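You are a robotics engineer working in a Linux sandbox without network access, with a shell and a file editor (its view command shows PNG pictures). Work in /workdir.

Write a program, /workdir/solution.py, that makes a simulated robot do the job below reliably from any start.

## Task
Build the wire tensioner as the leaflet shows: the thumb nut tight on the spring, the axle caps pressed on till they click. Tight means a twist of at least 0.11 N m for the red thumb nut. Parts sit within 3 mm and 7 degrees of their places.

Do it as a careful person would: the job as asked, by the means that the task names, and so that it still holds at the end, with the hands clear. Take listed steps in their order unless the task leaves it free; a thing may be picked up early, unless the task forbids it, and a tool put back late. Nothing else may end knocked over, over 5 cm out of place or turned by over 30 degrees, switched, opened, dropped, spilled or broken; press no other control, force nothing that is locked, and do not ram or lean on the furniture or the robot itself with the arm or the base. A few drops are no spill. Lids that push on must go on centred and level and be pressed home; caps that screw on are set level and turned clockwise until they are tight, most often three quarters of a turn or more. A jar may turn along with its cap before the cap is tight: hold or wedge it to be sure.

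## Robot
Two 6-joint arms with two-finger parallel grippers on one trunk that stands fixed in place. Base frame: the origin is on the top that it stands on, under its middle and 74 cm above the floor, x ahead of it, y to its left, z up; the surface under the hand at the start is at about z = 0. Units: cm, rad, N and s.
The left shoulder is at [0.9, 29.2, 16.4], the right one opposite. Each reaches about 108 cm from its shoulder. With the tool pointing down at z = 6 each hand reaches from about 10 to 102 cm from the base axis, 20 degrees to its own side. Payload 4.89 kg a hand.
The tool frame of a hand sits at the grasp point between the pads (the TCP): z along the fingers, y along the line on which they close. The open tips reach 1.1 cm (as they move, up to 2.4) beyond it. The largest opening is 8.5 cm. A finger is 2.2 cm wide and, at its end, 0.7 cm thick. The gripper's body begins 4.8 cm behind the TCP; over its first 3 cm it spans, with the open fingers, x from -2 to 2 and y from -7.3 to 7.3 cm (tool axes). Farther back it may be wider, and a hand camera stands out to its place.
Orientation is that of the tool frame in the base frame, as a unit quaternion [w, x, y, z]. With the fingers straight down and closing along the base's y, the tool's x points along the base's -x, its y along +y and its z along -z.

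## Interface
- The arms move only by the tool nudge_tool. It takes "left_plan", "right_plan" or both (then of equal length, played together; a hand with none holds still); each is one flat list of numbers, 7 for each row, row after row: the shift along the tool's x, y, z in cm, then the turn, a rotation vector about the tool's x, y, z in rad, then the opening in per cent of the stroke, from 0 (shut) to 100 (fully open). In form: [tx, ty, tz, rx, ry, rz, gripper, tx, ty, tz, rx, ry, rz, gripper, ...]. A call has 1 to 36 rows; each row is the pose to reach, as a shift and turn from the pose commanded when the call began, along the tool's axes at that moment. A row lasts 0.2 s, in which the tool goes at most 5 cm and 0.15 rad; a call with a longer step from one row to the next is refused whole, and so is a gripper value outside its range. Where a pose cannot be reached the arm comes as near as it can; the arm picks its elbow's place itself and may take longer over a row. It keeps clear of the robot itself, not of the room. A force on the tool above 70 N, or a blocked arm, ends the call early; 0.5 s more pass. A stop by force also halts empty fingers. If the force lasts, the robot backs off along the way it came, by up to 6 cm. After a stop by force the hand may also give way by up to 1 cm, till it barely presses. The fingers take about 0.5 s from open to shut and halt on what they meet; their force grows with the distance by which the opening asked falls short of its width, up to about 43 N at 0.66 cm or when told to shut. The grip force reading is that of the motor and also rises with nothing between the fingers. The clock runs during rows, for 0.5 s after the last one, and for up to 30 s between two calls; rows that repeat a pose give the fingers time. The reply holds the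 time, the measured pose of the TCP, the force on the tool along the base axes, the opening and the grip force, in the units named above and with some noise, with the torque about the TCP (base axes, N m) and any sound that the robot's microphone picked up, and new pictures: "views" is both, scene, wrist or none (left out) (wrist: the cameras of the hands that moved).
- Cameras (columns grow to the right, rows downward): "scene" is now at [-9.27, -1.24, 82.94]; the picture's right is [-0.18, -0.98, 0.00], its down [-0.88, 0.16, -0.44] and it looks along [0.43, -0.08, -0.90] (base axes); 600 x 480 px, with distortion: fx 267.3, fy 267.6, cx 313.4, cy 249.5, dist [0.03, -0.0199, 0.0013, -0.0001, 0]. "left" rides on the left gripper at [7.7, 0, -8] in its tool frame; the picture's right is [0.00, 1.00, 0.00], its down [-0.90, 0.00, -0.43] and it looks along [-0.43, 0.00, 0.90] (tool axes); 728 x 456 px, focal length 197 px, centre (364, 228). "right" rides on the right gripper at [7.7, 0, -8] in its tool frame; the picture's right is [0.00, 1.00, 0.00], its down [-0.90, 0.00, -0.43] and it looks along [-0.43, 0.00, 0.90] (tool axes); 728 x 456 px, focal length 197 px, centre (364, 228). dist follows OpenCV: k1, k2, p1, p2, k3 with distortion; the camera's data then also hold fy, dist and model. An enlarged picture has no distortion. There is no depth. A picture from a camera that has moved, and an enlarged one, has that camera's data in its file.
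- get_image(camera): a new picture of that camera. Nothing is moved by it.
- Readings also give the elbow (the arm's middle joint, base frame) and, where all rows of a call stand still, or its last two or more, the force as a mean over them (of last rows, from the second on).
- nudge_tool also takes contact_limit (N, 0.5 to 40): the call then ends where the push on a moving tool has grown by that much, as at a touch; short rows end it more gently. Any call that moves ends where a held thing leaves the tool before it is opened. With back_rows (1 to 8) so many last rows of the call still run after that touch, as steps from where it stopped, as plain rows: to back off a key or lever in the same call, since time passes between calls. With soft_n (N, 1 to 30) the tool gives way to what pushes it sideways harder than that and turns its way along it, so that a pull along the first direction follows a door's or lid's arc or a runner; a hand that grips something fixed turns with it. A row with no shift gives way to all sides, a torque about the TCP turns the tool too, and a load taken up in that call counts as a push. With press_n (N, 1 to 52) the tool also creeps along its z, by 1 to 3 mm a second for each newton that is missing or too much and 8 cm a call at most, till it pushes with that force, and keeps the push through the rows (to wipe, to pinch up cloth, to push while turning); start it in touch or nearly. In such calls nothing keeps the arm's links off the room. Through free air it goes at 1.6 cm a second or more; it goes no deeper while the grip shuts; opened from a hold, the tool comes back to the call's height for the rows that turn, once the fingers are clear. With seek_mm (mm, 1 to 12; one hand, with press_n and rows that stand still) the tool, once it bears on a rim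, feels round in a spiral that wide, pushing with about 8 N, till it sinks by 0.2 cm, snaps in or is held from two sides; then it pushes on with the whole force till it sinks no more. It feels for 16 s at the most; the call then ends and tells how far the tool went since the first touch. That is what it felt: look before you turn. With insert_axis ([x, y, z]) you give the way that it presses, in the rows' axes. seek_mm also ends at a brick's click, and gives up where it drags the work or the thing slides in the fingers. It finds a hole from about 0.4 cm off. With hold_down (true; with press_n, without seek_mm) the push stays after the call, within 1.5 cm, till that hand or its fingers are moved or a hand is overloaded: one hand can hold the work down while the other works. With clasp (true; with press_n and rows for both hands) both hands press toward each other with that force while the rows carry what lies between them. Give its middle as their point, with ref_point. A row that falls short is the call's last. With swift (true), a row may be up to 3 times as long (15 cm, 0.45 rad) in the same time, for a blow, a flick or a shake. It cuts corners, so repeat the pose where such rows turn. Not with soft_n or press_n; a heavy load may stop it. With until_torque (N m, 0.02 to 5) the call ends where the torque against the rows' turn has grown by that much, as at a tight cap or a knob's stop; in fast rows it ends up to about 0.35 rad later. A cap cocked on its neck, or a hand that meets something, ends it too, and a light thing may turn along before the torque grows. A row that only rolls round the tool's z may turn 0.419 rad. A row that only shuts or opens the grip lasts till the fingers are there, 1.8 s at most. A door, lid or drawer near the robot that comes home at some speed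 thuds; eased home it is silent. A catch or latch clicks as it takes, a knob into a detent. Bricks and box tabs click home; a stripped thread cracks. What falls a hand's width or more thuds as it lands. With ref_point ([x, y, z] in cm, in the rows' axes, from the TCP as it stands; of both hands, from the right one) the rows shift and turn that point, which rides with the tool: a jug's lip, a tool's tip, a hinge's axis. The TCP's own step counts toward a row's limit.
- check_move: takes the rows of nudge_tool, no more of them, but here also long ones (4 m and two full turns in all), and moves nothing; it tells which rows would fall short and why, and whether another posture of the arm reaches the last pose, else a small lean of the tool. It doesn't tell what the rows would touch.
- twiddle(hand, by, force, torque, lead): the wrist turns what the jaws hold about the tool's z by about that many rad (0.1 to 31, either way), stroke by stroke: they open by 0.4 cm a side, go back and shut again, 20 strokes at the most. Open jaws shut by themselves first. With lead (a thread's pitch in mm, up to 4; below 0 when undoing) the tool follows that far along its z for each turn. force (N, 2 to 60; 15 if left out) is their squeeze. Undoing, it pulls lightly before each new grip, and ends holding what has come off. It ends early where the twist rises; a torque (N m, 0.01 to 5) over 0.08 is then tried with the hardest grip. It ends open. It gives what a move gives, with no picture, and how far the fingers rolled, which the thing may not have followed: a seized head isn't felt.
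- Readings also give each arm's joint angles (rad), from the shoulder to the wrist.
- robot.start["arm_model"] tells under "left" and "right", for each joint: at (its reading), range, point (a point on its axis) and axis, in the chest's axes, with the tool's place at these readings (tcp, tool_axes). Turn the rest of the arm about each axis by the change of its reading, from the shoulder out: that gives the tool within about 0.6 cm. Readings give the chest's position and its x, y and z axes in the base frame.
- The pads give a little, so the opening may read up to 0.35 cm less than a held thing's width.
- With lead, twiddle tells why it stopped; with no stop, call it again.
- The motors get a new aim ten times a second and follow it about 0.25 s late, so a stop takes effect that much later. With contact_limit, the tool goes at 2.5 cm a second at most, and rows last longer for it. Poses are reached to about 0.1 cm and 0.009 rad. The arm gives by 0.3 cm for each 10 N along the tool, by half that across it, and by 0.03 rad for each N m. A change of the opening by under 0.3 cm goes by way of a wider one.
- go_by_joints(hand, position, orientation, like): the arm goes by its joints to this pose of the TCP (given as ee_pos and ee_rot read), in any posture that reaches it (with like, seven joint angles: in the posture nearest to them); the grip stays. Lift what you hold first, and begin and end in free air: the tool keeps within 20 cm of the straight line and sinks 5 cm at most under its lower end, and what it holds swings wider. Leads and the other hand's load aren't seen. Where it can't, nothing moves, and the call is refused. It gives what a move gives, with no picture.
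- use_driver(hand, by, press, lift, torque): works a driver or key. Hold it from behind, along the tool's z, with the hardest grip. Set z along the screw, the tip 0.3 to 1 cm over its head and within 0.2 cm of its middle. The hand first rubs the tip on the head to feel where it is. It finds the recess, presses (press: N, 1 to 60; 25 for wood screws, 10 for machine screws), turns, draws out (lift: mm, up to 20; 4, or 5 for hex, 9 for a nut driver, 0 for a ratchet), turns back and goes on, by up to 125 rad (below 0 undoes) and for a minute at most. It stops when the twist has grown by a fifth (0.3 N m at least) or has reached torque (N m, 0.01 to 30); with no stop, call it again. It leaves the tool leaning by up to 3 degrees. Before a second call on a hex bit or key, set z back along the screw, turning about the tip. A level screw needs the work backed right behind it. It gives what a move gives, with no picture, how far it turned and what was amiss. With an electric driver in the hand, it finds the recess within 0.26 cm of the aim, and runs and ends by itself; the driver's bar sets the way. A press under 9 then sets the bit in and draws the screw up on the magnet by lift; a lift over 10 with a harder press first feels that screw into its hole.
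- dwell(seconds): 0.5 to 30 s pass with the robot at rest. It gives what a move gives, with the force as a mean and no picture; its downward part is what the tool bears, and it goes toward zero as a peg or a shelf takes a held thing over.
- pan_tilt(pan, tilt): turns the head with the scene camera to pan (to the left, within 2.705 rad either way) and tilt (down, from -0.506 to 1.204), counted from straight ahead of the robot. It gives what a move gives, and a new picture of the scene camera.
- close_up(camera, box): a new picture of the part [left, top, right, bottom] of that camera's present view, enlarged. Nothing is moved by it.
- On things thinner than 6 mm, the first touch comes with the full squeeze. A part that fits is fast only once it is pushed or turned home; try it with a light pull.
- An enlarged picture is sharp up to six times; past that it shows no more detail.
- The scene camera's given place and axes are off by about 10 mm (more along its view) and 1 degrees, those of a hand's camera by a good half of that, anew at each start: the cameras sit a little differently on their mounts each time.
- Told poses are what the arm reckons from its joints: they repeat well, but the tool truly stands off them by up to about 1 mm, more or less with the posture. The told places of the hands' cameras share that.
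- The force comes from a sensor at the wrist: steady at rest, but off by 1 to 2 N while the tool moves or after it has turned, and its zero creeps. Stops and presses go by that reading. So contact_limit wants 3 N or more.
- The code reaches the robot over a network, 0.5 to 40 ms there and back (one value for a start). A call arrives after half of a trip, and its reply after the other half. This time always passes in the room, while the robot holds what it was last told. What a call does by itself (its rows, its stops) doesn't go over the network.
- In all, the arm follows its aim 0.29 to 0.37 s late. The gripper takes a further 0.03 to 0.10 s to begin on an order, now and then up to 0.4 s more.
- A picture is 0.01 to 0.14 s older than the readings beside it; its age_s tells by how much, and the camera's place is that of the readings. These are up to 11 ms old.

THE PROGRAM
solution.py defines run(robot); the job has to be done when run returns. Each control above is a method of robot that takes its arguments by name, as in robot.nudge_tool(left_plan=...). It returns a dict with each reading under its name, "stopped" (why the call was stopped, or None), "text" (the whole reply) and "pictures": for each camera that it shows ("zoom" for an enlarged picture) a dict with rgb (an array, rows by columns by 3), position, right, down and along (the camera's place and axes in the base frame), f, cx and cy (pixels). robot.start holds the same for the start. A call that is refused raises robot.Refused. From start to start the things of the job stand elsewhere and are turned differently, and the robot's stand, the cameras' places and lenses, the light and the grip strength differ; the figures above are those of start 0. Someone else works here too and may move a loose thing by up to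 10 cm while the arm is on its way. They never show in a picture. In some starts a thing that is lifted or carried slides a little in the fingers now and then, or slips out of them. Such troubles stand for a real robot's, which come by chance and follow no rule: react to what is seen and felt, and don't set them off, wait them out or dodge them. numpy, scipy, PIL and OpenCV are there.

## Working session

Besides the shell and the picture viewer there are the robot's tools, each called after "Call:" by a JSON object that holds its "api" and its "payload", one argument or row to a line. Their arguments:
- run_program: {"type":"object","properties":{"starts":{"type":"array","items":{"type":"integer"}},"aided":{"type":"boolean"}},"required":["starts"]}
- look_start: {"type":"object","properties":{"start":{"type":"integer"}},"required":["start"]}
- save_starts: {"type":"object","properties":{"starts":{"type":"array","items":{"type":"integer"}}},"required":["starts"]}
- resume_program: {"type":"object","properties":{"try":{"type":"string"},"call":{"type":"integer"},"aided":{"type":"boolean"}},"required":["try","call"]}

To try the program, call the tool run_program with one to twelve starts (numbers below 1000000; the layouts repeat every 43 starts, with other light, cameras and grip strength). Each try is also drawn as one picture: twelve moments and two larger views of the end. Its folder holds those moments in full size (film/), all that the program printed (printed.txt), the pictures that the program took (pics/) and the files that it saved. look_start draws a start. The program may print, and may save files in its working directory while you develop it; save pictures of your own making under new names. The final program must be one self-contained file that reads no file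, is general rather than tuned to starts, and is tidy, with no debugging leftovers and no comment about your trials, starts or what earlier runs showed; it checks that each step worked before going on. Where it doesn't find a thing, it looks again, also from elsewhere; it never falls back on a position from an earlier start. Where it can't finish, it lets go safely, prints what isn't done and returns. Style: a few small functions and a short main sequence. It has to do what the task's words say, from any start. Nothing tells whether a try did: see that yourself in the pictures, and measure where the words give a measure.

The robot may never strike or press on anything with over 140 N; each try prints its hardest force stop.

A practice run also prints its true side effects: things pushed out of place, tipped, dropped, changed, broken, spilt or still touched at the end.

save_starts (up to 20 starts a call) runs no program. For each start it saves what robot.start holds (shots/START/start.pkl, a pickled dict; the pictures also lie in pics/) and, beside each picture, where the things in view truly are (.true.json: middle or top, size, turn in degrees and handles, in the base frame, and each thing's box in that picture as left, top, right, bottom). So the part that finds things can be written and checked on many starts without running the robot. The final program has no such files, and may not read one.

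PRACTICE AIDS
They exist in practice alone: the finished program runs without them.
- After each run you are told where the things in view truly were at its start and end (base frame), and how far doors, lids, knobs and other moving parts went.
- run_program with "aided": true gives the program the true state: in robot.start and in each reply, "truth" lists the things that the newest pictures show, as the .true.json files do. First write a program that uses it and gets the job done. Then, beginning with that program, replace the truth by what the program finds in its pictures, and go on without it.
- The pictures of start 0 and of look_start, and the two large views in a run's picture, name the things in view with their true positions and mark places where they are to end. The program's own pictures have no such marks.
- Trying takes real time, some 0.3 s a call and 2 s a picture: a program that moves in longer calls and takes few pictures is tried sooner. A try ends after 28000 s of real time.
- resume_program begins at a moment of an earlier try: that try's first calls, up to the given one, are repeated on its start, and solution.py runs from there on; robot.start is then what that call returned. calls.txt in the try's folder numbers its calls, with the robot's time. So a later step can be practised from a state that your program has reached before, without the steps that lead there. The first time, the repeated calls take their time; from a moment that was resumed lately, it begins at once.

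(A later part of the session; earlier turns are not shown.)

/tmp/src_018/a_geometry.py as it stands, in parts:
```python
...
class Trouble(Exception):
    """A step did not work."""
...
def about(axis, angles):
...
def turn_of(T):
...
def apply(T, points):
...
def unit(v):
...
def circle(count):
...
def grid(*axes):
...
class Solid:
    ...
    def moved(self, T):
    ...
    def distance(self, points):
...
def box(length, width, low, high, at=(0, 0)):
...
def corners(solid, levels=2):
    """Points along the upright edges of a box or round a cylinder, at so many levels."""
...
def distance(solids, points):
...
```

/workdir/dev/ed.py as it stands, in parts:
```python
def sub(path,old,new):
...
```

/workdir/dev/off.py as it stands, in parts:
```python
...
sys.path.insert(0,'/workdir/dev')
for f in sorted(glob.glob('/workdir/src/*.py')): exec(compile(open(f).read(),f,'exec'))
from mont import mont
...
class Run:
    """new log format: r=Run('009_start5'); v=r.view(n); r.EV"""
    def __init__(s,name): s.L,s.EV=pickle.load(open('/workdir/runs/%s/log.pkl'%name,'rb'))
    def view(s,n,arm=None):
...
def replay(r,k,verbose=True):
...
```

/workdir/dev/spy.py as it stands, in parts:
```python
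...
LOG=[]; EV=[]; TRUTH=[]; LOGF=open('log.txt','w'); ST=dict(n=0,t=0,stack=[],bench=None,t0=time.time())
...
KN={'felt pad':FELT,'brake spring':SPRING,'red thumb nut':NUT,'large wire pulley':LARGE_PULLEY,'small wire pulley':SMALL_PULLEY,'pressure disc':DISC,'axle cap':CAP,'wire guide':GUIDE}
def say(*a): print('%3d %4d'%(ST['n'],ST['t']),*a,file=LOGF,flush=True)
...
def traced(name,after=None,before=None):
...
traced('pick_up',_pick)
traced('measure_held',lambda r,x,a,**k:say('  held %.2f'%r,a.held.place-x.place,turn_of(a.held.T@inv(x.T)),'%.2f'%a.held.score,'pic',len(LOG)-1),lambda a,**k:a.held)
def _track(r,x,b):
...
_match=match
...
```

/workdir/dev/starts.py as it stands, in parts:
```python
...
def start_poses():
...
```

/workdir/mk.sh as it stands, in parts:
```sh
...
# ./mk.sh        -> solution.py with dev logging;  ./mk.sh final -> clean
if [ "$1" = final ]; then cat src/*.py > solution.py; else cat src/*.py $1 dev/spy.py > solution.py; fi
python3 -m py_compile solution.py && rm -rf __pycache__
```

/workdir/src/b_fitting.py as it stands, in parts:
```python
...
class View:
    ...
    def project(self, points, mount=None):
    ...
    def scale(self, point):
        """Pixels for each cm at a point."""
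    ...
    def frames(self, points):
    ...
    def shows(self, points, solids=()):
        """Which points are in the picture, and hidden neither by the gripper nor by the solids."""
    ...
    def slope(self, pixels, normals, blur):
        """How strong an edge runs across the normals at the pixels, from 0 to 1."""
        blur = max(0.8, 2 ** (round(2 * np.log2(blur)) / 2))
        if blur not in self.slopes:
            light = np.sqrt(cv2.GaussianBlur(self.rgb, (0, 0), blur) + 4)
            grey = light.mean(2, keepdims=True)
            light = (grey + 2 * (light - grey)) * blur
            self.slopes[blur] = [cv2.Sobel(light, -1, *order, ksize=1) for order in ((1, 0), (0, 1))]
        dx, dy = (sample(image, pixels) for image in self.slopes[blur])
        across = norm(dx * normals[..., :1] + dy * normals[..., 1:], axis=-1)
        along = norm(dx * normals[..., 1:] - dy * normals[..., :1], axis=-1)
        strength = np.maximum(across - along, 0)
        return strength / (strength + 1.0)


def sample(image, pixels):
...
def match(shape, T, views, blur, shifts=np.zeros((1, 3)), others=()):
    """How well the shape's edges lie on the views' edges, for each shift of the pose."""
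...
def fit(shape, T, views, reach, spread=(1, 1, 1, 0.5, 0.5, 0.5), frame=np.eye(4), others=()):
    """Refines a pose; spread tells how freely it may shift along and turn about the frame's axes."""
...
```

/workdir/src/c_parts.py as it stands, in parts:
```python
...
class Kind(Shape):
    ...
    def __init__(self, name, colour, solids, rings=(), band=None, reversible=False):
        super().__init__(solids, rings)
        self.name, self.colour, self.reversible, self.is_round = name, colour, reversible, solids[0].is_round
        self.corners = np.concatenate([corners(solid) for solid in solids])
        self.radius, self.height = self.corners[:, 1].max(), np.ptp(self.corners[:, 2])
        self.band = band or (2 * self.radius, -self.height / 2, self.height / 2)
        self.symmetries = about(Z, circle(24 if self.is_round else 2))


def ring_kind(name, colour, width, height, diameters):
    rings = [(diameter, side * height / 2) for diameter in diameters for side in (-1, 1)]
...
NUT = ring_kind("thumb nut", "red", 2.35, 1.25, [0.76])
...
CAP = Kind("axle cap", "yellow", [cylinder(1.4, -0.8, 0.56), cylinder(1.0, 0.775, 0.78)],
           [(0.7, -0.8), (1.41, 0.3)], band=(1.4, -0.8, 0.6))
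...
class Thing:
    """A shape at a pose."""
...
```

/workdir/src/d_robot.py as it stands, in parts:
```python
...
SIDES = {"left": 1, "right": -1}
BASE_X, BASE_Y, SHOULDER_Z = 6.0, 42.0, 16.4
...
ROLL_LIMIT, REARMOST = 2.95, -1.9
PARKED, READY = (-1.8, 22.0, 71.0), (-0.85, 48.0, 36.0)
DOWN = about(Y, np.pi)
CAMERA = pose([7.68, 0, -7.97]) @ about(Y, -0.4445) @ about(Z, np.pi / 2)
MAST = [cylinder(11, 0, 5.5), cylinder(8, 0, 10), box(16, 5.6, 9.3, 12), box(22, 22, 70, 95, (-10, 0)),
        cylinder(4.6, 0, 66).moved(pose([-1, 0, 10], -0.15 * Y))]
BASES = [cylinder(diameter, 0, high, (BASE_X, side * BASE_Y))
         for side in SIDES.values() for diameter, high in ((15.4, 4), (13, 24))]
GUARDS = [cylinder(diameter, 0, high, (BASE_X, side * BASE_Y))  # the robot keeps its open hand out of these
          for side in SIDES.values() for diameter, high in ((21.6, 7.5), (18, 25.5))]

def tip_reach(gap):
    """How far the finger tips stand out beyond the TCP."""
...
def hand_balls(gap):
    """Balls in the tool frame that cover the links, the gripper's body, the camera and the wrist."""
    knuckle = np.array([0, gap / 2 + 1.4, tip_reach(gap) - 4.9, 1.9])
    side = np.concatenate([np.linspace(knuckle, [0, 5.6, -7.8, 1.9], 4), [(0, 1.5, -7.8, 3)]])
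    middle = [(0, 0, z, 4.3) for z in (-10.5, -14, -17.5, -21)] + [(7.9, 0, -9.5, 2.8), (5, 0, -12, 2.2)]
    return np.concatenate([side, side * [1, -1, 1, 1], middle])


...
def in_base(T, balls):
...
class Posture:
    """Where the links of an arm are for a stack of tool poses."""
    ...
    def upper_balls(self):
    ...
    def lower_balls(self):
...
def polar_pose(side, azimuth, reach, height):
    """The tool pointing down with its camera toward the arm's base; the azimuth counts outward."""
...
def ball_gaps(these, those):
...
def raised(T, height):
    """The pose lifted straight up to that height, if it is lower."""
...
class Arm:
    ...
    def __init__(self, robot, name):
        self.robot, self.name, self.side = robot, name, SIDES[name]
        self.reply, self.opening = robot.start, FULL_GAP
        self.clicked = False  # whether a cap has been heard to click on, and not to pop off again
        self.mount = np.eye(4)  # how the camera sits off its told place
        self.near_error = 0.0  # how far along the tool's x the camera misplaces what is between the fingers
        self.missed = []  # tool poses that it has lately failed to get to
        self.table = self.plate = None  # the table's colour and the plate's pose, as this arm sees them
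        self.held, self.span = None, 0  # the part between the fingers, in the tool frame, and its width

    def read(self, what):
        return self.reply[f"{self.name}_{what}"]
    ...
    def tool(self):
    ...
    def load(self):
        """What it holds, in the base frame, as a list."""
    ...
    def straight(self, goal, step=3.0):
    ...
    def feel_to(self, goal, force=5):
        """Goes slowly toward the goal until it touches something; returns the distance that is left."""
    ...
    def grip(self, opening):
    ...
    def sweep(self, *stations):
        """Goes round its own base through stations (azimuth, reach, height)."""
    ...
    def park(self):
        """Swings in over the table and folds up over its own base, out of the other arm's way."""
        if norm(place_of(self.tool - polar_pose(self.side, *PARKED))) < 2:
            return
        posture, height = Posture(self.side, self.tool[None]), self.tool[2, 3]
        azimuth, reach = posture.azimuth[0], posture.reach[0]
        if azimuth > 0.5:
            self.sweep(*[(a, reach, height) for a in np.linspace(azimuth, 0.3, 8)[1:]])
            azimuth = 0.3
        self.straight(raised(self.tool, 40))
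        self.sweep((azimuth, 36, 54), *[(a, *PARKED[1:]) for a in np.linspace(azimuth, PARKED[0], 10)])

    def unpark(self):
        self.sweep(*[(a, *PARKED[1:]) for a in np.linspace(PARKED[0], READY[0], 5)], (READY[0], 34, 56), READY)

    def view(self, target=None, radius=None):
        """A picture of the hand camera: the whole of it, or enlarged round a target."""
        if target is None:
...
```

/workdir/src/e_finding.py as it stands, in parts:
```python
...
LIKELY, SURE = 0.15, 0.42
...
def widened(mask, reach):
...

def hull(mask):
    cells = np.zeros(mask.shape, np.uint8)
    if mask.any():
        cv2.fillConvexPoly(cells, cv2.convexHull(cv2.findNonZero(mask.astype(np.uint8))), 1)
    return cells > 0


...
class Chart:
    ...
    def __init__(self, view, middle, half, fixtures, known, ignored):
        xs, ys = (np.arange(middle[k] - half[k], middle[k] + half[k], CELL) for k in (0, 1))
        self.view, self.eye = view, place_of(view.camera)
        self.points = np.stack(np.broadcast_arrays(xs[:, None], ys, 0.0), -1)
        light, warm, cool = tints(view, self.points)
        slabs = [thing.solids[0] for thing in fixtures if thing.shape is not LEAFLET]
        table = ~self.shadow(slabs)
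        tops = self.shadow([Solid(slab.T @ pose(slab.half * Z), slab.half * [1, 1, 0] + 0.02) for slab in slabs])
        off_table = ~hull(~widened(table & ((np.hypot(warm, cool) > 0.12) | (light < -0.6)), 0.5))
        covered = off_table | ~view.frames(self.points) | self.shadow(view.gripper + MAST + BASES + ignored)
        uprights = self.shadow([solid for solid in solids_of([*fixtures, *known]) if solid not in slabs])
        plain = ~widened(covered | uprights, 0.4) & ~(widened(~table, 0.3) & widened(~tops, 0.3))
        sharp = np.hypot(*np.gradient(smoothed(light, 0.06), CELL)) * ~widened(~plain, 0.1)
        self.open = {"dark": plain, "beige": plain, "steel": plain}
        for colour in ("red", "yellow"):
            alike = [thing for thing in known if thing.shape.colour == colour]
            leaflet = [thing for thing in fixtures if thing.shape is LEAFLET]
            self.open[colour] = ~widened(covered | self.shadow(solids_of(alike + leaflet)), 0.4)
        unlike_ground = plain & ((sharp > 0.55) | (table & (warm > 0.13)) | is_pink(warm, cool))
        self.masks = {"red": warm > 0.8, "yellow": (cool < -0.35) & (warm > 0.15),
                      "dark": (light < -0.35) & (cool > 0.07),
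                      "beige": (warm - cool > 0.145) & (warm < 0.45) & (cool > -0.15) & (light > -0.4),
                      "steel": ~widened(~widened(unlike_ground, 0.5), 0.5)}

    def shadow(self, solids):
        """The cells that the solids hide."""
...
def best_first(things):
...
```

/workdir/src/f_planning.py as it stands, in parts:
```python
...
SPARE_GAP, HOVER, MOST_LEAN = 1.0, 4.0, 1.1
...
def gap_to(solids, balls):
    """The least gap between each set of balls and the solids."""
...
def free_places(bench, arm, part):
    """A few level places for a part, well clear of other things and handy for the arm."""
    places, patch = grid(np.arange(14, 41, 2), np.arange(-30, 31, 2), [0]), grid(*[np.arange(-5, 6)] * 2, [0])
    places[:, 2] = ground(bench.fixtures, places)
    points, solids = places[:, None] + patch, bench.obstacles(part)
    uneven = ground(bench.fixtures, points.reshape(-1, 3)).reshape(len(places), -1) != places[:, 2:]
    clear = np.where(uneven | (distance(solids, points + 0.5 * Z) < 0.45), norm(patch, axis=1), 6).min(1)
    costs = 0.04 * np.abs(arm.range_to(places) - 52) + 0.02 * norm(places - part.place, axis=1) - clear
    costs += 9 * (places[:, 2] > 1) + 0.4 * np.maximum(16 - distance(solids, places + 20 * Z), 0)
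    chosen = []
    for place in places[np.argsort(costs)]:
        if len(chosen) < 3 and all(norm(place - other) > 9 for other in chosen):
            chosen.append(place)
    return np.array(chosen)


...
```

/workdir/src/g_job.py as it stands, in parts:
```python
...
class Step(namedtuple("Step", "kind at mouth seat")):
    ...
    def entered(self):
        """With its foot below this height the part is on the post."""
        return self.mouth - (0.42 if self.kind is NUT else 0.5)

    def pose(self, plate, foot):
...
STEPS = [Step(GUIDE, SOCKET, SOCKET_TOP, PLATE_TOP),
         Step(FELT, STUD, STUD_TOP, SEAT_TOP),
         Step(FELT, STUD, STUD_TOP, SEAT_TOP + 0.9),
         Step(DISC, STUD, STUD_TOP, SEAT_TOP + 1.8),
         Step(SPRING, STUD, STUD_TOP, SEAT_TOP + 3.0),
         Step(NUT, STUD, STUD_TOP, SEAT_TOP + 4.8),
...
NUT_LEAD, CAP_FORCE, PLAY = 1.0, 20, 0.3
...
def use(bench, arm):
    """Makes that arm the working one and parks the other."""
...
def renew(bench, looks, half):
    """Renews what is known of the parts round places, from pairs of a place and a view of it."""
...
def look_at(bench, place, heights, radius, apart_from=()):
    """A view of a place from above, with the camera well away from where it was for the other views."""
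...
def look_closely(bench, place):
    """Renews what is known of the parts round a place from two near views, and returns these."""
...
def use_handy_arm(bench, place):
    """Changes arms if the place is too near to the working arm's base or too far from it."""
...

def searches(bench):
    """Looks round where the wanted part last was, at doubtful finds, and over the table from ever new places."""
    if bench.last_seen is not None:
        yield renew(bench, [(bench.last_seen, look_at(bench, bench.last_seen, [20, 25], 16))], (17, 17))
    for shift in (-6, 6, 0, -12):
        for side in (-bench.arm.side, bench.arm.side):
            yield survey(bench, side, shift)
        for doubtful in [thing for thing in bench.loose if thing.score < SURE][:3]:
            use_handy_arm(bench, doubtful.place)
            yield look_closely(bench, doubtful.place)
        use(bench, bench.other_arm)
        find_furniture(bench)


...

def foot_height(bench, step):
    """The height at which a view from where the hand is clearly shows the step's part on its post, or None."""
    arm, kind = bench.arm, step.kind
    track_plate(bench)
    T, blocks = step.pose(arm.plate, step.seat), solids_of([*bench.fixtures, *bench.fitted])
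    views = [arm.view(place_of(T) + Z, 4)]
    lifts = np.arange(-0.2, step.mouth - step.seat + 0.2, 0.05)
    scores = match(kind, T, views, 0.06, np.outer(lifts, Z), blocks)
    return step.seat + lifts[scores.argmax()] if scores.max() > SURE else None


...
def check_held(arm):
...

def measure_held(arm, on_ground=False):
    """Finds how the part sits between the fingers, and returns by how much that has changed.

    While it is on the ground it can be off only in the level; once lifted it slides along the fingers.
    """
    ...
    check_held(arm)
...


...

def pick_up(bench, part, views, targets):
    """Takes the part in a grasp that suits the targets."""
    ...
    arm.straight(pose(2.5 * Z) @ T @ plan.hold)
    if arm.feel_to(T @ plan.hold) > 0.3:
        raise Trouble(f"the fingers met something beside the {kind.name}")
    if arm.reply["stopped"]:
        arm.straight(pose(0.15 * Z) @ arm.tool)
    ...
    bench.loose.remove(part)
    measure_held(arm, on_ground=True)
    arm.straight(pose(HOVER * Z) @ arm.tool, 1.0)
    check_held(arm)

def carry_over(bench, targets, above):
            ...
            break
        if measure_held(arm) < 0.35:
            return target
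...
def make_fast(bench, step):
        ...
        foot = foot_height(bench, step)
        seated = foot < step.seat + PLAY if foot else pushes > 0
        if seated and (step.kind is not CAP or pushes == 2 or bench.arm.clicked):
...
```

```bash
cd /workdir; cat dev/ed.py; cat dev/evset.py; cat dev/mock.py
```

```text
def sub(path,old,new):
    path='/workdir/'+path; s=open(path).read(); assert s.count(old)==1,(path,s.count(old),old); open(path,'w').write(s.replace(old,new))
def between(path,a,b,new):
    path='/workdir/'+path; s=open(path).read(); i=s.index(a); j=s.index(b,i+1) if b else len(s); open(path,'w').write(s[:i]+new+s[j:])
"""replays renew events: python3 dev/evset.py part nparts out [colours] ; prints true/false scores"""
exec(open('/workdir/dev/off.py').read())
part,nparts,out=int(sys.argv[1]),int(sys.argv[2]),sys.argv[3]; mode=sys.argv[4]
names=[d.split('/')[-1] for d in sorted(glob.glob('/workdir/runs/*')) if d.split('/')[-1].startswith(tuple(os.environ.get('RUNS','018_,020_').split(',')))]
R=[]
for name in names[part::nparts]:
    r=Run(name); cnt=0
    for k,e in enumerate(r.EV):
        truth=[t for n in e['views'] for t in r.L[n]['truth'] or []]
        near=lambda t:any((np.abs(pl-t['centre'])[:2]<np.subtract(e['half'],1)).all() for pl in e['places'])
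        if mode=='guide' and (e['bench']['done'] or k>3 and name!='020_start43' or not any(t['name']=='wire guide' and near(t) for t in truth)): continue
        if mode=='close' and e['half']!=(8,8): continue
        cnt+=1
        if name=='020_start43' and cnt>8: break
        vs,charts,found,truth,fx=replay(r,k,False)
        R.append(dict(run=name,k=k,half=e['half'],places=e['places'],done=e['bench']['done'],found=[(KINDS.index(f.shape),right_way_up(f,vs,[]).T,f.score) for f in found],truth=[t for t in truth if t['name'] in KN]))
pickle.dump(R,open(out+'%d.pkl'%part,'wb'))
"""planner test: python3 mock.py first last [mode]; one random awkward part per seed"""
import off
from off import *
G=off.__dict__
class W: pass
class Rb:
    start={}
    class Refused(Exception): pass
class MView:
    def __init__(s,arm): s.tool=arm.tool; s.camera=arm.tool@CAMERA
class MArm(Arm):
    def __init__(s,robot,name):
        Arm.__init__(s,robot,name); s.T=polar_pose(s.side,*PARKED); s.gap=8.5; s.reply={'stopped':None}
    tool=property(lambda s:s.T.copy())
    def read(s,w): return s.gap
    def can_follow(s,p): return True
    def follow(s,path):
        if not s.held: s.gap=s.opening
        s.T=np.array(path[-1]); W.dist+=len(path)
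    def feel_to(s,goal,force=5):
        s.T=goal.copy()
        if s.held and W.free:
            L=s.load[0]; pts=apply(L.T,L.shape.corners); s.T=pose(max(0,-(pts[:,2]-ground(W.b.fixtures,pts)).min())*Z)@s.T
        return 0
    def press(s,*a,**k): s.clicked=True
    def call(s,*a,**k): return 'torque'
    def grip(s,o):
        if o==0: s.gap=s.opening-SPARE_GAP
        else:
            s.gap=o
            if s.held and W.free:
                L=s.load[0]; T=L.T
                t=tilt_of(T); t2=0 if t<1.3 else np.pi/2 if t<2.6 else np.pi
                T=pose(turn=unit(np.cross(Z,T[:3,2]))*(t2-t))@T; T[:3,3]=[*L.place[:2],ground(W.b.fixtures,L.place[None])[0]+rest_height(L.shape,T)]
                W.parts.append(Thing(L.shape,T,0.6))
        s.opening=o
    def view(s,*a): return MView(s)
G['Arm']=MArm
def renew(b,looks,half): b.loose=list(W.parts)
G.update(renew=renew,track_plate=lambda b:None,measure_held=lambda a:0,fit=lambda k,T,*a,**kw:T,match=lambda *a,**k:[1],foot_height=lambda b,s:s.seat if not any(p is W.part or p.shape is s.kind and p not in W.others for p in W.parts) else None,find_furniture=lambda b:None)
def mh(a,**k):
    if not hasattr(a.held,'noisy'): a.held=Thing(a.held.shape,pose(W.rng.normal(size=3)*[0.08,0,0.03])@a.held.T); a.held.noisy=1
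    return 0
G.update(measure_held=mh,grip_on_post=lambda b,s:False)
def wrapf(name,before=None,after=None):
    g=G[name]
    def f(*a,**k):
        before and before(*a,**k); r=g(*a,**k); after and after(r,*a,**k); return r
    G[name]=f
def picked(r,b,part,*a):
    W.parts.remove(part); W.log.append('p%d/l%d'%(np.degrees(tilt_of(b.arm.held.T@DOWN)),np.degrees(tilt_of(b.arm.tool@DOWN))))
wrapf('pick_up',None,picked)
wrapf('set_down',lambda *a:setattr(W,'free',True),lambda *a:setattr(W,'free',False))
wrapf('use',lambda b,a:b.arm is a or W.log.append('>'+a.name[0]))
wrapf('travel',None,lambda r,b,goal,**k:r or W.log.append('nr'))
wrapf('best_way',None,lambda r,*a:r[0][1] and W.log.append('stage%d'%r[0][1]))
G['print']=lambda *a:W.log.append('[%s]'%a[-1])
def drop(rng,kind,p,fx,mode):
    p=np.array([*p,0.]); slabs=[t.solids[0] for t in fx if t.shape is not LEAFLET]; g=ground(fx,p[None])[0]; yaw=about(Z,rng.uniform(-3.14,3.14))
    if mode in('cap','disc'): T=yaw@INVERTED; return pose(p+(g+rest_height(kind,T))*Z)@T
    if mode=='odd':
        A=[LYING,INVERTED][rng.integers(2)] if kind.radius<1 or kind is GUIDE else INVERTED
        if kind is GUIDE: A=LYING@about(Z,rng.choice([0,np.pi/2],p=[.8,.2]))
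        T=yaw@A; return pose(p+(g+rest_height(kind,T))*Z)@T
    if g==0:
        for s in slabs:
            q=p+s.T[2,3]*Z; d=s.distance(q); top=s.T[2,3]+s.half[2]
            if d<(0.5 if kind is GUIDE else kind.radius):
                n=unit(np.array([s.distance(q+0.01*X)-d,s.distance(q+0.01*Y)-d,0])); az=np.arctan2(n[1],n[0])
                if kind.radius<1 or kind is GUIDE:
                    T=about(Z,az+rng.normal()*0.25)@LYING; return pose(p+n*(kind.height/2+0.3+rng.uniform(0,1)-d)+rest_height(kind,T)*Z)@T
                if top/(kind.radius+d)>0.6: return None
                th=np.arcsin(top/(kind.radius+d)); T=about(Z,az)@about(Y,th); return pose(p-n*d+(top+0.02)*Z)@T@pose([d,0,kind.height/2])
    return pose(p+(g+kind.height/2)*Z)@yaw
def layout(seed,mode):
    rng=np.random.default_rng(seed); px=rng.choice([17,22,27,27,27]); py=rng.choice([-6,-1,4,9]); plate=pose([px,py,0],-np.pi/2*Z)
    j=lambda d,a:pose([*rng.uniform(-d,d,2),0],rng.uniform(-a,a)*Z)
    furn=[Thing(BRAKE_BOARD,plate@pose(-21.5*X)@j(2,.07)),Thing(PULLEY_BOARD,plate@pose(21.5*X)@j(2,.07)),Thing(LEAFLET,plate@pose(25*Y)@j(2,.15))]
    fx=[Thing(PLATE,plate)]+furn; n=rng.integers(10)
    if mode=='odd': n=rng.choice([0,3,4,8,9])
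    if mode in('cap','disc'): n=8 if mode=='cap' else 3
    fitted=[Thing(s.kind,s.pose(plate,s.seat)) for s in STEPS[:n]]; parts=[]
    for k,s in enumerate(STEPS[n:]):
        while True:
            p=[px+rng.uniform(-22,22),py+rng.uniform(-40,40)]
            T=drop(rng,s.kind,p,fx,mode if k==0 else '')
            if T is None: continue
            t=Thing(s.kind,T,0.7 if k==0 else 0.5); pts=np.concatenate([apply(T,s.kind.corners),[t.place]])
            if distance(solids_of(fx+fitted),pts).min()<-0.03 or distance(MAST+BASES+solids_of(furn[2:]),pts).min()<1.2 or distance(solids_of(parts),pts).min()<1.5 or abs(p[1])>47.5: continue
            if k==0 and mode=='hard' and tilt_of(T)<0.1 and distance(MAST+BASES+solids_of(furn[2:]),pts).min()>5 and abs(p[1])<36: continue
            if ground(fx,t.place[None])[0]>1 and mode!='odd': continue
            parts.append(t); break
    return plate,furn,n,parts,rng
def trial(seed,mode):
    plate,furn,n,parts,rng=layout(seed,mode); b=W.b=G['Bench'](Rb); W.parts=list(parts); W.part=parts[0]; W.others=parts[1:]; W.log=[]; W.rng=rng; W.dist=0; W.free=False
    b.walls,b.corners=([w.moved(pose(place_of(plate))) for w in S] for S in (WALLS,FAR_CORNERS))
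    for a in b.arms: a.plate=plate
    b.furniture=furn; b.done=STEPS[:n]; b.loose=list(parts); b.arm=b.arms[rng.integers(2)]; b.arm.T=pose([*place_of(plate)[:2],14])@DOWN
    t=time.process_time(); G['ATTEMPTS']=3; ok=G['persist'](b,G['build'],STEPS[n]); p=parts[0]
    log=' '.join(W.log).replace(' nr'*6,' NR')
    return ok,'%d %s %s %s t%d az%d pl%s %.0fs %s'%(seed,'ok' if ok else 'FAIL',p.shape.name,p.place.round(1),np.degrees(tilt_of(p.T)),np.degrees(np.arctan2(p.T[1,2],p.T[0,2])),place_of(plate)[:2],time.process_time()-t,log[:150])
if __name__=='__main__':
    for seed in range(int(sys.argv[1]),int(sys.argv[2])):
        sys.stdout.write(trial(seed,sys.argv[3])[1]+'\n'); sys.stdout.flush()
```

```bash
cd /workdir; rm -rf src_021; cp -r src src_021; cd dev; cat > /tmp/e.py <<'E'
from ed import *
# memory
sub('src/b_fitting.py','''            self.slopes[blur] = [cv2.Sobel(light, -1, *order, ksize=1) for order in ((1, 0), (0, 1))]
        dx, dy = (sample(image, pixels) for image in self.slopes[blur])''','''            self.slopes[blur] = [np.int16(500 * cv2.Sobel(light, -1, *order, ksize=1)) for order in ((1, 0), (0, 1))]
        dx, dy = (sample(image, pixels) / np.float32(500) for image in self.slopes[blur])''')
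# hand model
sub('src/d_robot.py','''    """Balls in the tool frame that cover the links, the gripper's body, the camera and the wrist."""
    knuckle = np.array([0, gap / 2 + 1.4, tip_reach(gap) - 4.9, 1.9])
    side = np.concatenate([np.linspace(knuckle, [0, 5.6, -7.8, 1.9], 4), [(0, 1.5, -7.8, 3)]])
''','''    """Balls in the tool frame that cover the links, the gripper's body and its box, the camera and the wrist."""
    knuckle = np.array([0, gap / 2 + 1.4, tip_reach(gap) - 4.9, 1.9])
    side = np.concatenate([np.linspace(knuckle, [0, 5.6, -7.8, 1.9], 4),
                           [(0, 1.5, -7.8, 3), (-4.1, 1, -9.3, 1.8), (-4.1, 1, -11, 1.8)]])
''')
# parking
sub('src/d_robot.py','''PARKED, READY = (-1.8, 22.0, 71.0), (-0.85, 48.0, 36.0)
''','''PARKED, READY = (-1.5, 22.0, 71.0), (-0.85, 48.0, 36.0)
FOLDING = [(41.5, 54.0), (33.0, 64.5)]  # reach and height on the way up with the elbow over the base, off the walls
''')
between('src/d_robot.py','        if azimuth > 0.5:','    def view(','''        if azimuth > 0.5:
            self.sweep(*[(a, reach, height) for a in np.linspace(azimuth, 0.3, 8)[1:]])
        self.straight(raised(self.tool, 40))
        azimuths = np.linspace(np.clip(azimuth, READY[0], 0), PARKED[0], 8)
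        self.sweep(*[(azimuths[0], *station) for station in FOLDING], *[(a, *PARKED[1:]) for a in azimuths])

    def unpark(self):
        self.sweep(*[(a, *PARKED[1:]) for a in np.linspace(PARKED[0], READY[0], 4)],
                   *[(READY[0], *station) for station in FOLDING[::-1]], READY)

''')
sub('src/d_robot.py','''         for side in SIDES.values() for diameter, high in ((15.4, 4), (13, 24))]
''','''         for side in SIDES.values() for diameter, high in ((15.4, 4), (13, 24))]
PARKED_ARMS = [box(20, 14, 9, 65, (BASE_X - 10, side * BASE_Y)) for side in SIDES.values()]
''')
sub('src/e_finding.py','''        covered = off_table | ~view.frames(self.points) | self.shadow(view.gripper + MAST + BASES + ignored)
''','''        robot = view.gripper + MAST + BASES + PARKED_ARMS
        covered = off_table | ~view.frames(self.points) | self.shadow(robot + ignored)
''')
sub('src/e_finding.py','''def hull(mask):''','''def filled(mask, reach):
    """The mask with its small holes and gaps closed."""
    return ~widened(~widened(mask, reach), reach)


def hull(mask):''')
sub('src/e_finding.py','''"dark": (light < -0.35) & (cool > 0.07),''','''"dark": filled(plain & (light < -0.35) & (cool > 0.07), 0.5),''')
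sub('src/e_finding.py','''~widened(~widened(unlike_ground, 0.5), 0.5)}''','''filled(unlike_ground, 0.5)}''')
# steps
sub('src/g_job.py','''        return self.mouth - (0.42 if self.kind is NUT else 0.5)''','''        return self.mouth - {NUT: 0.42, CAP: 0.5}.get(self.kind, 0.9)''')
sub('src/g_job.py','''        seated = foot < step.seat + PLAY if foot else pushes > 0''','''        seated = foot < step.seat + PLAY * (1 + pushes) if foot else pushes > 0''')
# searches
between('src/g_job.py','def searches(bench):','def foot_height','''def look_round(bench, place):
    renew(bench, [(place, look_at(bench, place, [20, 25], 16))], (17, 17))


def searches(bench):
    """Looks to take: round where the wanted part last was, over the table from ever new places, at doubtful finds."""
    if bench.last_seen is not None:
        yield partial(look_round, bench, bench.last_seen)
    for shift in (-6, 6, 0, -12):
        for side in (-bench.arm.side, bench.arm.side):
            yield partial(survey, bench, side, shift)
        for doubtful in [thing for thing in bench.loose if thing.score < SURE][:3]:
            use_handy_arm(bench, doubtful.place)
            yield partial(look_closely, bench, doubtful.place)
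        use(bench, bench.other_arm)
        yield partial(find_furniture, bench)


def confirm(bench, kind, place):
    """The part of that kind as two near views of the place show it, and the views; None if they show none."""
    if not bench.tried:
        use_handy_arm(bench, place)
    with suppress(NoWay):
        views = look_closely(bench, place)
        for part in bench.loose:
            if part.shape is kind and norm(part.place - place) < 4 and part.score > 0.22:
                bench.loose = [thing for thing in bench.loose
                               if thing.shape is not kind or thing.score >= min(part.score, SURE)]
                return part, views
    return None


def inspect(bench, kind):
    """A part of that kind as seen closely from two sides, and the views."""
    misled, looks = [], searches(bench)
    while True:
        guesses = [thing for thing in bench.loose
                   if thing.shape is kind and all(norm(thing.place - place) > 1.5 for place in misled)]
        if guesses:
            bench.last_seen = best_first(guesses)[0].place
            if found := confirm(bench, kind, bench.last_seen):
                return found
            misled.append(bench.last_seen)
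        elif look := next(looks, None):
            with suppress(NoWay):
                look()
        else:
            raise Trouble(f"no {kind.name} is to be seen")


''')
# in-hand
between('src/g_job.py','def measure_held(','def pick_up(','''def held_view(arm):
    view = arm.view(arm.load[0].place, 3.6)
    view.told = pose(-arm.near_error * view.tool[:3, 0]) @ view.told
    return view


def fit_held(arm):
    """Finds where the part that has just been gripped stands between the fingers."""
    kind, before, views = arm.held.shape, arm.load[0].T, [arm.glimpse]
    level = arm.tool @ about(Y, np.arctan2(arm.tool[2, 0], arm.tool[2, 2]))
    shifts = np.outer(np.linspace(-1.2, 1.2, 25), level[:3, 0])
    shift = shifts[np.argmax(match(kind, before, views, 0.1, shifts) - 0.1 * norm(shifts, axis=1))]
    poses = [fit(kind, T, views, 0.3, (0.3, 0.03, 0.02, 0, 0.05, 0), level) for T in (before, pose(shift) @ before)]
    scores = np.multiply([match(kind, T, views, 0.04)[0] for T in poses], [1.1, 1])
    arm.held = Thing(kind, inv(arm.tool) @ poses[scores.argmax()])


def edge_pattern(view, points):
    """The strengths of a view's edges in four directions at points of the tool frame, as a unit vector."""
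    points = apply(view.tool, points)
    pixels, blur = view.project(points), 0.05 * view.scale(points.reshape(-1, 3).mean(0))
    strengths = [view.slope(pixels, normal, blur) for normal in about(Z, circle(8)[:4])[:, :2, 0]]
    return unit(np.concatenate([each - each.mean(-1, keepdims=True) for each in strengths], -1))


def track_held(arm):
    """Finds how far the part has slid along the fingers since it was last seen, and returns that."""
    check_held(arm)
    before, arm.glimpse = arm.glimpse, held_view(arm)
    points, slides = apply(arm.held.T, arm.held.shape.skin), np.linspace(-1.2, 1.2, 49)
    points = points[before.shows(apply(before.tool, points), [solid.moved(before.tool) for solid in arm.held.solids])]
    if not len(points):
        return 0
    likeness = edge_pattern(arm.glimpse, points + slides[:, None, None] * Z) @ edge_pattern(before, points)
    slide = slides[np.argmax(likeness - 0.1 * np.abs(slides))]
    arm.held = Thing(arm.held.shape, pose(slide * Z) @ arm.held.T)
    return abs(slide)


def close_on(arm, kind, T, width):
    """Shuts the fingers on a part at that pose."""
    arm.grip(0)
    if abs(arm.read("finger_gap") - width) > 0.4:
        arm.grip(width + SPARE_GAP)
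        raise Trouble(f"the fingers did not shut on the {kind.name} as they should")
    between = inv(arm.tool) @ T
    arm.held, arm.span = Thing(kind, pose(-between[1, 3] * Y) @ between), width
    arm.glimpse = held_view(arm)


''')
sub('src/g_job.py','    measure_held(arm, on_ground=True)\n','    fit_held(arm)\n')
sub('src/g_job.py','if measure_held(arm) < 0.35:','if track_held(arm) < 0.35:')
sub('src/g_job.py','''    if arm.feel_to(T @ plan.hold) > 0.3:
''','''    if arm.feel_to(T @ plan.hold) > 0.3:
        arm.missed.append(view.tool)
''')
sub('src/d_robot.py','''        self.held, self.span = None, 0  # the part between the fingers, in the tool frame, and its width
''','''        self.held, self.span = None, 0  # the part between the fingers, in the tool frame, and its width
        self.glimpse = None  # the latest view of that part
''')
sub('src/c_parts.py','''        self.symmetries = about(Z, circle(24 if self.is_round else 2))
''','''        self.symmetries = about(Z, circle(24 if self.is_round else 2))
        cells = grid(*[np.arange(-half, half, 0.1) for half in self.corners.max(0) + 0.1])
        self.skin = cells[np.abs(distance(solids, cells) - 0.04) < 0.04]
''')
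sub('src/f_planning.py','''    costs += 9 * (places[:, 2] > 1) +''','''    costs += 9 * (places[:, 2] > 1) + 2 * (norm(places - part.place, axis=1) < 7)
    costs +=''')
sub('dev/spy.py','''traced('measure_held',lambda r,x,a,**k:say('  held %.2f'%r,a.held.place-x.place,turn_of(a.held.T@inv(x.T)),'%.2f'%a.held.score,'pic',len(LOG)-1),lambda a,**k:a.held)''','''def _held(r,x,a):
    tr=[t for t in ST.get('truth') or [] if KN.get(t['name']) is a.held.shape and norm(a.load[0].place-t['centre'])<2.5]
    say('  held %.2f'%norm(a.held.place-x.place),a.held.place-x.place,turn_of(a.held.T@inv(x.T)),'%.2f'%_match(a.held.shape,a.load[0].T,[a.glimpse],0.04)[0],'pic',len(LOG)-1,'err %s'%(a.held.place-apply(inv(a.tool),tr[0]['centre'])) if tr else '')
for _n in('fit_held','track_held'): traced(_n,_held,lambda a:a.held)''')
sub('dev/mock.py','G.update(measure_held=mh,','G.update(fit_held=mh,track_held=mh,held_view=lambda a:None,')
sub('dev/mock.py','py=rng.choice([-6,-1,4,9])','py=rng.choice([-6,-1,4,9,14])')
E
python3 /tmp/e.py 2>&1 || PYTHONPATH=. python3 /tmp/e.py; cd ..; ./mk.sh; grep -n "costs +=" src/f_planning.py
```

```text
Traceback (most recent call last):
  File "/tmp/e.py", line 1, in <module>
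    from ed import *
ModuleNotFoundError: No module named 'ed'
238:    costs += 9 * (places[:, 2] > 1) + 2 * (norm(places - part.place, axis=1) < 7)
239:    costs += 0.4 * np.maximum(16 - distance(solids, places + 20 * Z), 0)
```

```bash
cd /workdir; for k in "wire guide" "felt pad" "pressure disc" spring "thumb nut" "large pulley" "small pulley" "axle cap"; do echo "$k: $(grep -h " in $k foot" runs/018*/log.txt runs/02[01]*/log.txt | sed 's/.*foot \([-0-9.]*\).*/\1/' | sort -n | awk '{a[NR]=$1} END{print NR, "min",a[1],a[2],"med",a[int(NR/2)],"max",a[NR-4],a[NR-3],a[NR-2],a[NR-1],a[NR]}')"; done
cat > /tmp/a.py <<'E'
__name__='x'; exec(open('/workdir/dev/starts.py').read())
class A(Arm):
    def __init__(s,name,T): s.name=name; s.side=SIDES[name]; s.T=T; s.P=[T]; s.opening=8.5
    tool=property(lambda s:s.T)
    def follow(s,p): s.P+=list(p); s.T=s.P[-1]
def ext(a):
    T=np.array(a.P); p=Posture(a.side,T); B=np.concatenate([p.upper_balls(),p.lower_balls(),in_base(T,hand_balls(8.5))],1); return B,(a.side*B[...,1]+B[...,3]).max(1),p
S=start_poses()
for n,(T,pl) in sorted(S.items()):
    s=''
    for h in SIDES:
        a=A(h,T[h]); a.park(); B,e,p=ext(a)
        o=A('right',T['right']) if h=='left' else A('left',polar_pose(1,*PARKED)); Bo=ext(o)[0]
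        wall=59.5+pl[1] if h=='left' else 66-pl[1]
        s+=' %s: out %.1f start %.1f wall %.1f other %.1f mast %.1f lee %.1f back %.1f'%(h[0],e.max(),e[0],wall,ball_gaps(B,Bo).min(),gap_to(MAST,B).min(),p.leeway.min(),pl[0]+44-(B[...,0]+B[...,3]).max())
    if n in(0,1,4,7,14,16,20,21,28,31,50,10): print(n,s)
for h in SIDES:
    a=A(h,polar_pose(SIDES[h],*PARKED)); a.unpark(); a.straight(pose([27,0,32])@DOWN); print(h,'unpark',ext(a)[1].max(),gap_to(MAST,ext(a)[0]).min()); 
    for pl in ([33,-8*a.side,34],[22,-8*a.side,34]): a.straight(pose(pl)@DOWN); print(ext(a)[1].max())
    a=A(h,polar_pose(SIDES[h],*READY)); a.park(); print(h,'park',ext(a)[1].max(),ball_gaps(ext(a)[0],ext(A(('left','right')[h=='left'],polar_pose(-a.side,*PARKED)))[0]).min())
E
python3 /tmp/a.py
```

```text
wire guide: 38 min -0.13 -0.13 med 0.02 max 0.59 0.68 0.74 0.80 0.80
felt pad: 86 min -0.20 -0.09 med 0.00 max 4.58 4.58 4.63 5.35 5.47
pressure disc: 37 min -0.07 -0.05 med 0.02 max 3.08 3.10 3.24 3.33 3.43
spring: 45 min -0.32 -0.23 med 0.00 max 1.29 1.40 1.44 1.56 2.11
thumb nut: 30 min 0.43 0.51 med 0.56 max 0.59 0.60 0.60 0.62 0.64
large pulley: 30 min -0.09 -0.09 med 0.01 max 0.99 1.00 1.09 1.14 1.42
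small pulley: 30 min -0.07 -0.05 med 0.01 max 1.35 1.36 1.48 1.53 1.59
axle cap: 65 min -0.08 -0.06 med 0.06 max 0.19 0.25 0.32 0.47 0.54
0  l: out 49.9 start 49.0 wall 58.5 other 32.5 mast 0.0 lee 2.7 back 9.5 r: out 55.6 start 55.6 wall 67.0 other 24.7 mast 0.1 lee 2.7 back 12.3
1  l: out 49.8 start 49.0 wall 58.5 other 30.7 mast 0.0 lee 2.7 back -0.7 r: out 53.5 start 53.5 wall 67.0 other 24.7 mast 0.1 lee 2.7 back 7.6
4  l: out 49.8 start 49.0 wall 53.5 other 14.9 mast -0.2 lee 2.7 back 12.7 r: out 74.5 start 74.5 wall 72.0 other 24.7 mast 0.1 lee 2.7 back 12.6
7  l: out 49.8 start 49.0 wall 58.5 other 31.7 mast -0.2 lee 2.7 back 17.6 r: out 61.1 start 61.1 wall 67.0 other 24.7 mast 0.1 lee 2.7 back 17.6
10  l: out 49.9 start 49.0 wall 63.5 other 38.0 mast 0.1 lee 2.7 back -0.5 r: out 54.1 start 54.1 wall 62.0 other 24.7 mast 0.1 lee 2.7 back -1.4
14  l: out 55.6 start 55.6 wall 68.5 other 21.0 mast 0.1 lee 2.7 back 12.6 r: out 49.8 start 49.0 wall 57.0 other 24.7 mast 0.1 lee 2.7 back 9.2
16  l: out 62.5 start 62.5 wall 68.5 other 27.1 mast 0.1 lee 2.7 back 13.5 r: out 49.9 start 49.0 wall 57.0 other 24.7 mast -0.0 lee 2.7 back 10.1
20  l: out 49.9 start 49.0 wall 58.5 other 32.5 mast 0.2 lee 2.7 back -1.5 r: out 49.9 start 49.0 wall 67.0 other 24.7 mast 0.0 lee 2.7 back 3.5
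21  l: out 57.2 start 57.2 wall 68.5 other 25.7 mast 0.1 lee 2.7 back 13.6 r: out 49.8 start 49.0 wall 57.0 other 24.7 mast 0.0 lee 2.7 back 18.7
28  l: out 73.3 start 73.3 wall 73.5 other 10.6 mast 0.1 lee 2.7 back 12.6 r: out 49.8 start 49.0 wall 52.0 other 24.7 mast -0.0 lee 2.7 back 21.0
31  l: out 49.8 start 49.0 wall 53.5 other 24.6 mast 0.0 lee 2.7 back 18.0 r: out 61.6 start 61.6 wall 72.0 other 24.7 mast 0.1 lee 2.7 back 17.6
50  l: out 49.8 start 49.0 wall 58.5 other 35.2 mast -0.0 lee 2.7 back 9.1 r: out 62.4 start 62.4 wall 67.0 other 24.7 mast 0.1 lee 2.7 back 16.4
left unpark 50.20258695740058 0.08828937620968769
50.20258695740058
50.20258695740058
left park 49.79361781846143 23.831849848123866
right unpark 50.20258695740058 0.08828937620968769
50.20258695740058
50.20258695740058
right park 49.79361781846143 23.831849848123866
```

```bash
cd /workdir; cat > dev/evd.py <<'E'
"""dark parts in the surveys: python3 dev/evd.py old|new"""
import sys
src=open('/workdir/dev/off.py').read()
if sys.argv[1]=='old': src=src.replace('/workdir/src/','/workdir/src_021/')
exec(src)
COLOURS=('red','yellow','dark'); out=[]
for d in sorted(glob.glob('/workdir/runs/*')):
    name=d.split('/')[-1]
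    if not name.startswith(('018_','020_','021_')) or not os.path.exists(d+'/log.pkl'): continue
    r=Run(name)
    for k,e in enumerate(r.EV):
        if e['half']==(8,8) and not(4<=e['bench']['done']<8): continue
        vs,charts,found,truth,fx=replay(r,k,False); kinds={s.kind for s in STEPS[e['bench']['done']:]}
        near=lambda t:any((np.abs(pl-t['centre'])[:2]<np.subtract(e['half'],0.5)).all() for pl in e['places'])
        for t in truth:
            kd=KN.get(t['name'])
            if kd in kinds and kd.colour=='dark' and near(t):
                f=[f for f in found if f.shape is kd and norm(f.place-t['centre'])<2]
                out.append((name,k,e['half']==(8,8),kd.name,tuple(t['centre']),f[0].score if f else 0,norm(f[0].place-t['centre']) if f else 9))
        for f in found:
            if f.shape.colour=='dark' and not any(KN.get(t['name']) is f.shape and norm(f.place-t['centre'])<2 for t in truth): out.append((name,k,e['half']==(8,8),'FALSE '+f.shape.name,tuple(f.place.round()),f.score,0))
pickle.dump(out,open('/tmp/evd_%s.pkl'%sys.argv[1],'wb'))
E
(timeout 560 python3 dev/evd.py old & timeout 560 python3 dev/evd.py new; wait); cat > /tmp/b.py <<'E'
import pickle,numpy as np
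D={m:{e[:5]:e[5:] for e in pickle.load(open('/tmp/evd_%s.pkl'%m,'rb'))} for m in('old','new')}
print(len(D['old']),len(D['new']))
for k in sorted(set(D['old'])|set(D['new'])):
    a,b=D['old'].get(k,(0,0)),D['new'].get(k,(0,0))
    if 'FALSE' in k[3] or min(a[0],b[0])<0.3 or abs(a[0]-b[0])>0.08 or k[2] and max(a[1],b[1])>0.3: print(k[0],k[1],'close' if k[2] else '',k[3],np.array(k[4]).tolist(),'%.2f/%.2f -> %.2f/%.2f'%(*a,*b))
E
python3 /tmp/b.py
```

```text
251 252
018_start1 0  small pulley [10.8, -25.1, 1.4] 0.48/0.12 -> 0.60/0.12
018_start1 1  spring [19.3, 12.2, 1.7] 0.00/9.00 -> 0.00/9.00
018_start10 0  small pulley [5.5, -17.8, 0.6] 0.46/0.12 -> 0.59/0.12
018_start16 0  FALSE spring [9.0, 4.0, 1.0] 0.16/0.00 -> 0.16/0.00
018_start16 0  FALSE spring [11.0, 3.0, 1.0] 0.26/0.00 -> 0.26/0.00
018_start16 1  FALSE small pulley [12.0, 4.0, 1.0] 0.00/0.00 -> 0.22/0.00
018_start16 1  large pulley [10.8, 4.0, 0.6] 0.43/0.05 -> 0.00/9.00
018_start4 0  small pulley [7.1, -11.9, 0.6] 0.00/9.00 -> 0.00/9.00
018_start4 11  small pulley [7.1, -11.9, 0.6] 0.00/9.00 -> 0.00/9.00
018_start4 12  small pulley [7.1, -11.9, 0.6] 0.52/0.12 -> 0.69/0.12
018_start5 0  small pulley [10.3, -23.0, 0.6] 0.48/0.03 -> 0.60/0.03
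018_start5 10  small pulley [15.4, -18.6, 0.6] 0.49/0.08 -> 0.64/0.08
018_start6 1  spring [16.6, 31.4, 0.9] 0.43/0.15 -> 0.52/0.15
020_start12 0  small pulley [9.7, -14.1, 0.6] 0.49/0.50 -> 0.59/0.06
020_start43 18  small pulley [21.8, -16.5, 1.4] 0.52/0.04 -> 0.70/0.04
020_start43 23  FALSE small pulley [1.0, -26.0, 2.0] 0.30/0.00 -> 0.29/0.00
020_start43 28  FALSE small pulley [3.0, -27.0, 2.0] 0.26/0.00 -> 0.27/0.00
020_start43 33  FALSE spring [26.0, 31.0, 2.0] 0.00/0.00 -> 0.21/0.00
020_start45 0  small pulley [37.2, -27.7, 1.1] 0.51/0.02 -> 0.61/0.02
020_start49 1  spring [16.6, 31.4, 0.9] 0.00/9.00 -> 0.49/0.11
020_start50 1  spring [15.3, 16.6, 0.9] 0.42/0.16 -> 0.50/0.16
020_start53 0  small pulley [5.5, -17.8, 0.6] 0.47/0.01 -> 0.58/0.01
020_start54 0  small pulley [2.5, -15.7, 0.6] 0.54/0.08 -> 0.65/0.08
020_start54 6  FALSE spring [25.0, -23.0, 1.0] 0.20/0.00 -> 0.20/0.00
021_start20 1  FALSE spring [-6.0, 48.0, 1.0] 0.19/0.00 -> 0.00/0.00
021_start22 0  small pulley [10.2, -29.6, 0.6] 0.46/0.06 -> 0.60/0.06
021_start22 1  spring [7.7, 21.2, 0.9] 0.00/9.00 -> 0.44/0.24
021_start22 7  FALSE spring [-7.0, -54.0, 1.0] 0.19/0.00 -> 0.00/0.00
021_start22 7  small pulley [10.2, -29.6, 0.6] 0.47/0.05 -> 0.58/0.05
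021_start23 0  small pulley [12.9, -24.4, 0.6] 0.46/0.05 -> 0.56/0.05
021_start25 0  FALSE small pulley [13.0, 1.0, 1.0] 0.24/0.00 -> 0.25/0.00
021_start25 0  large pulley [13.3, 2.5, 0.6] 0.00/9.00 -> 0.00/9.00
021_start26 0  small pulley [10.4, -20.7, 0.6] 0.54/0.02 -> 0.62/0.02
021_start26 1  FALSE small pulley [17.0, -3.0, 1.0] 0.25/0.00 -> 0.25/0.00
021_start27 3  large pulley [13.7, 3.8, 0.6] 0.00/9.00 -> 0.00/9.00
021_start29 0  small pulley [15.3, 1.8, 0.6] 0.60/0.02 -> 0.69/0.02
021_start30 1  FALSE spring [12.0, 5.0, 1.0] 0.00/0.00 -> 0.18/0.00
021_start31 0  small pulley [14.4, -30.5, 0.6] 0.57/0.07 -> 0.66/0.07
021_start31 8 close spring [27.3, 3.9, 0.7] 0.22/0.13 -> 0.22/0.13
```

```bash
cd /workdir; ls; wc -l src/*.py; cat mk.sh; ls runs | tail -20
```

```text
dev
mk.sh
pics
runs
shots
solution.py
src
src_021
start0
  135 src/a_geometry.py
  176 src/b_fitting.py
   63 src/c_parts.py
  255 src/d_robot.py
  253 src/e_finding.py
  264 src/f_planning.py
  571 src/g_job.py
 1717 total
#!/bin/bash
# ./mk.sh        -> solution.py with dev logging;  ./mk.sh final -> clean
if [ "$1" = final ]; then cat src/*.py > solution.py; else cat src/*.py $1 dev/spy.py > solution.py; fi
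python3 -m py_compile solution.py && rm -rf __pycache__
020_start45
020_start49
020_start50
020_start53
020_start54
020_start62
021_start20
021_start21
021_start22
021_start23
021_start24
021_start25
021_start26
021_start27
021_start28
021_start29
021_start30
021_start31
022_start27
023_start27
```

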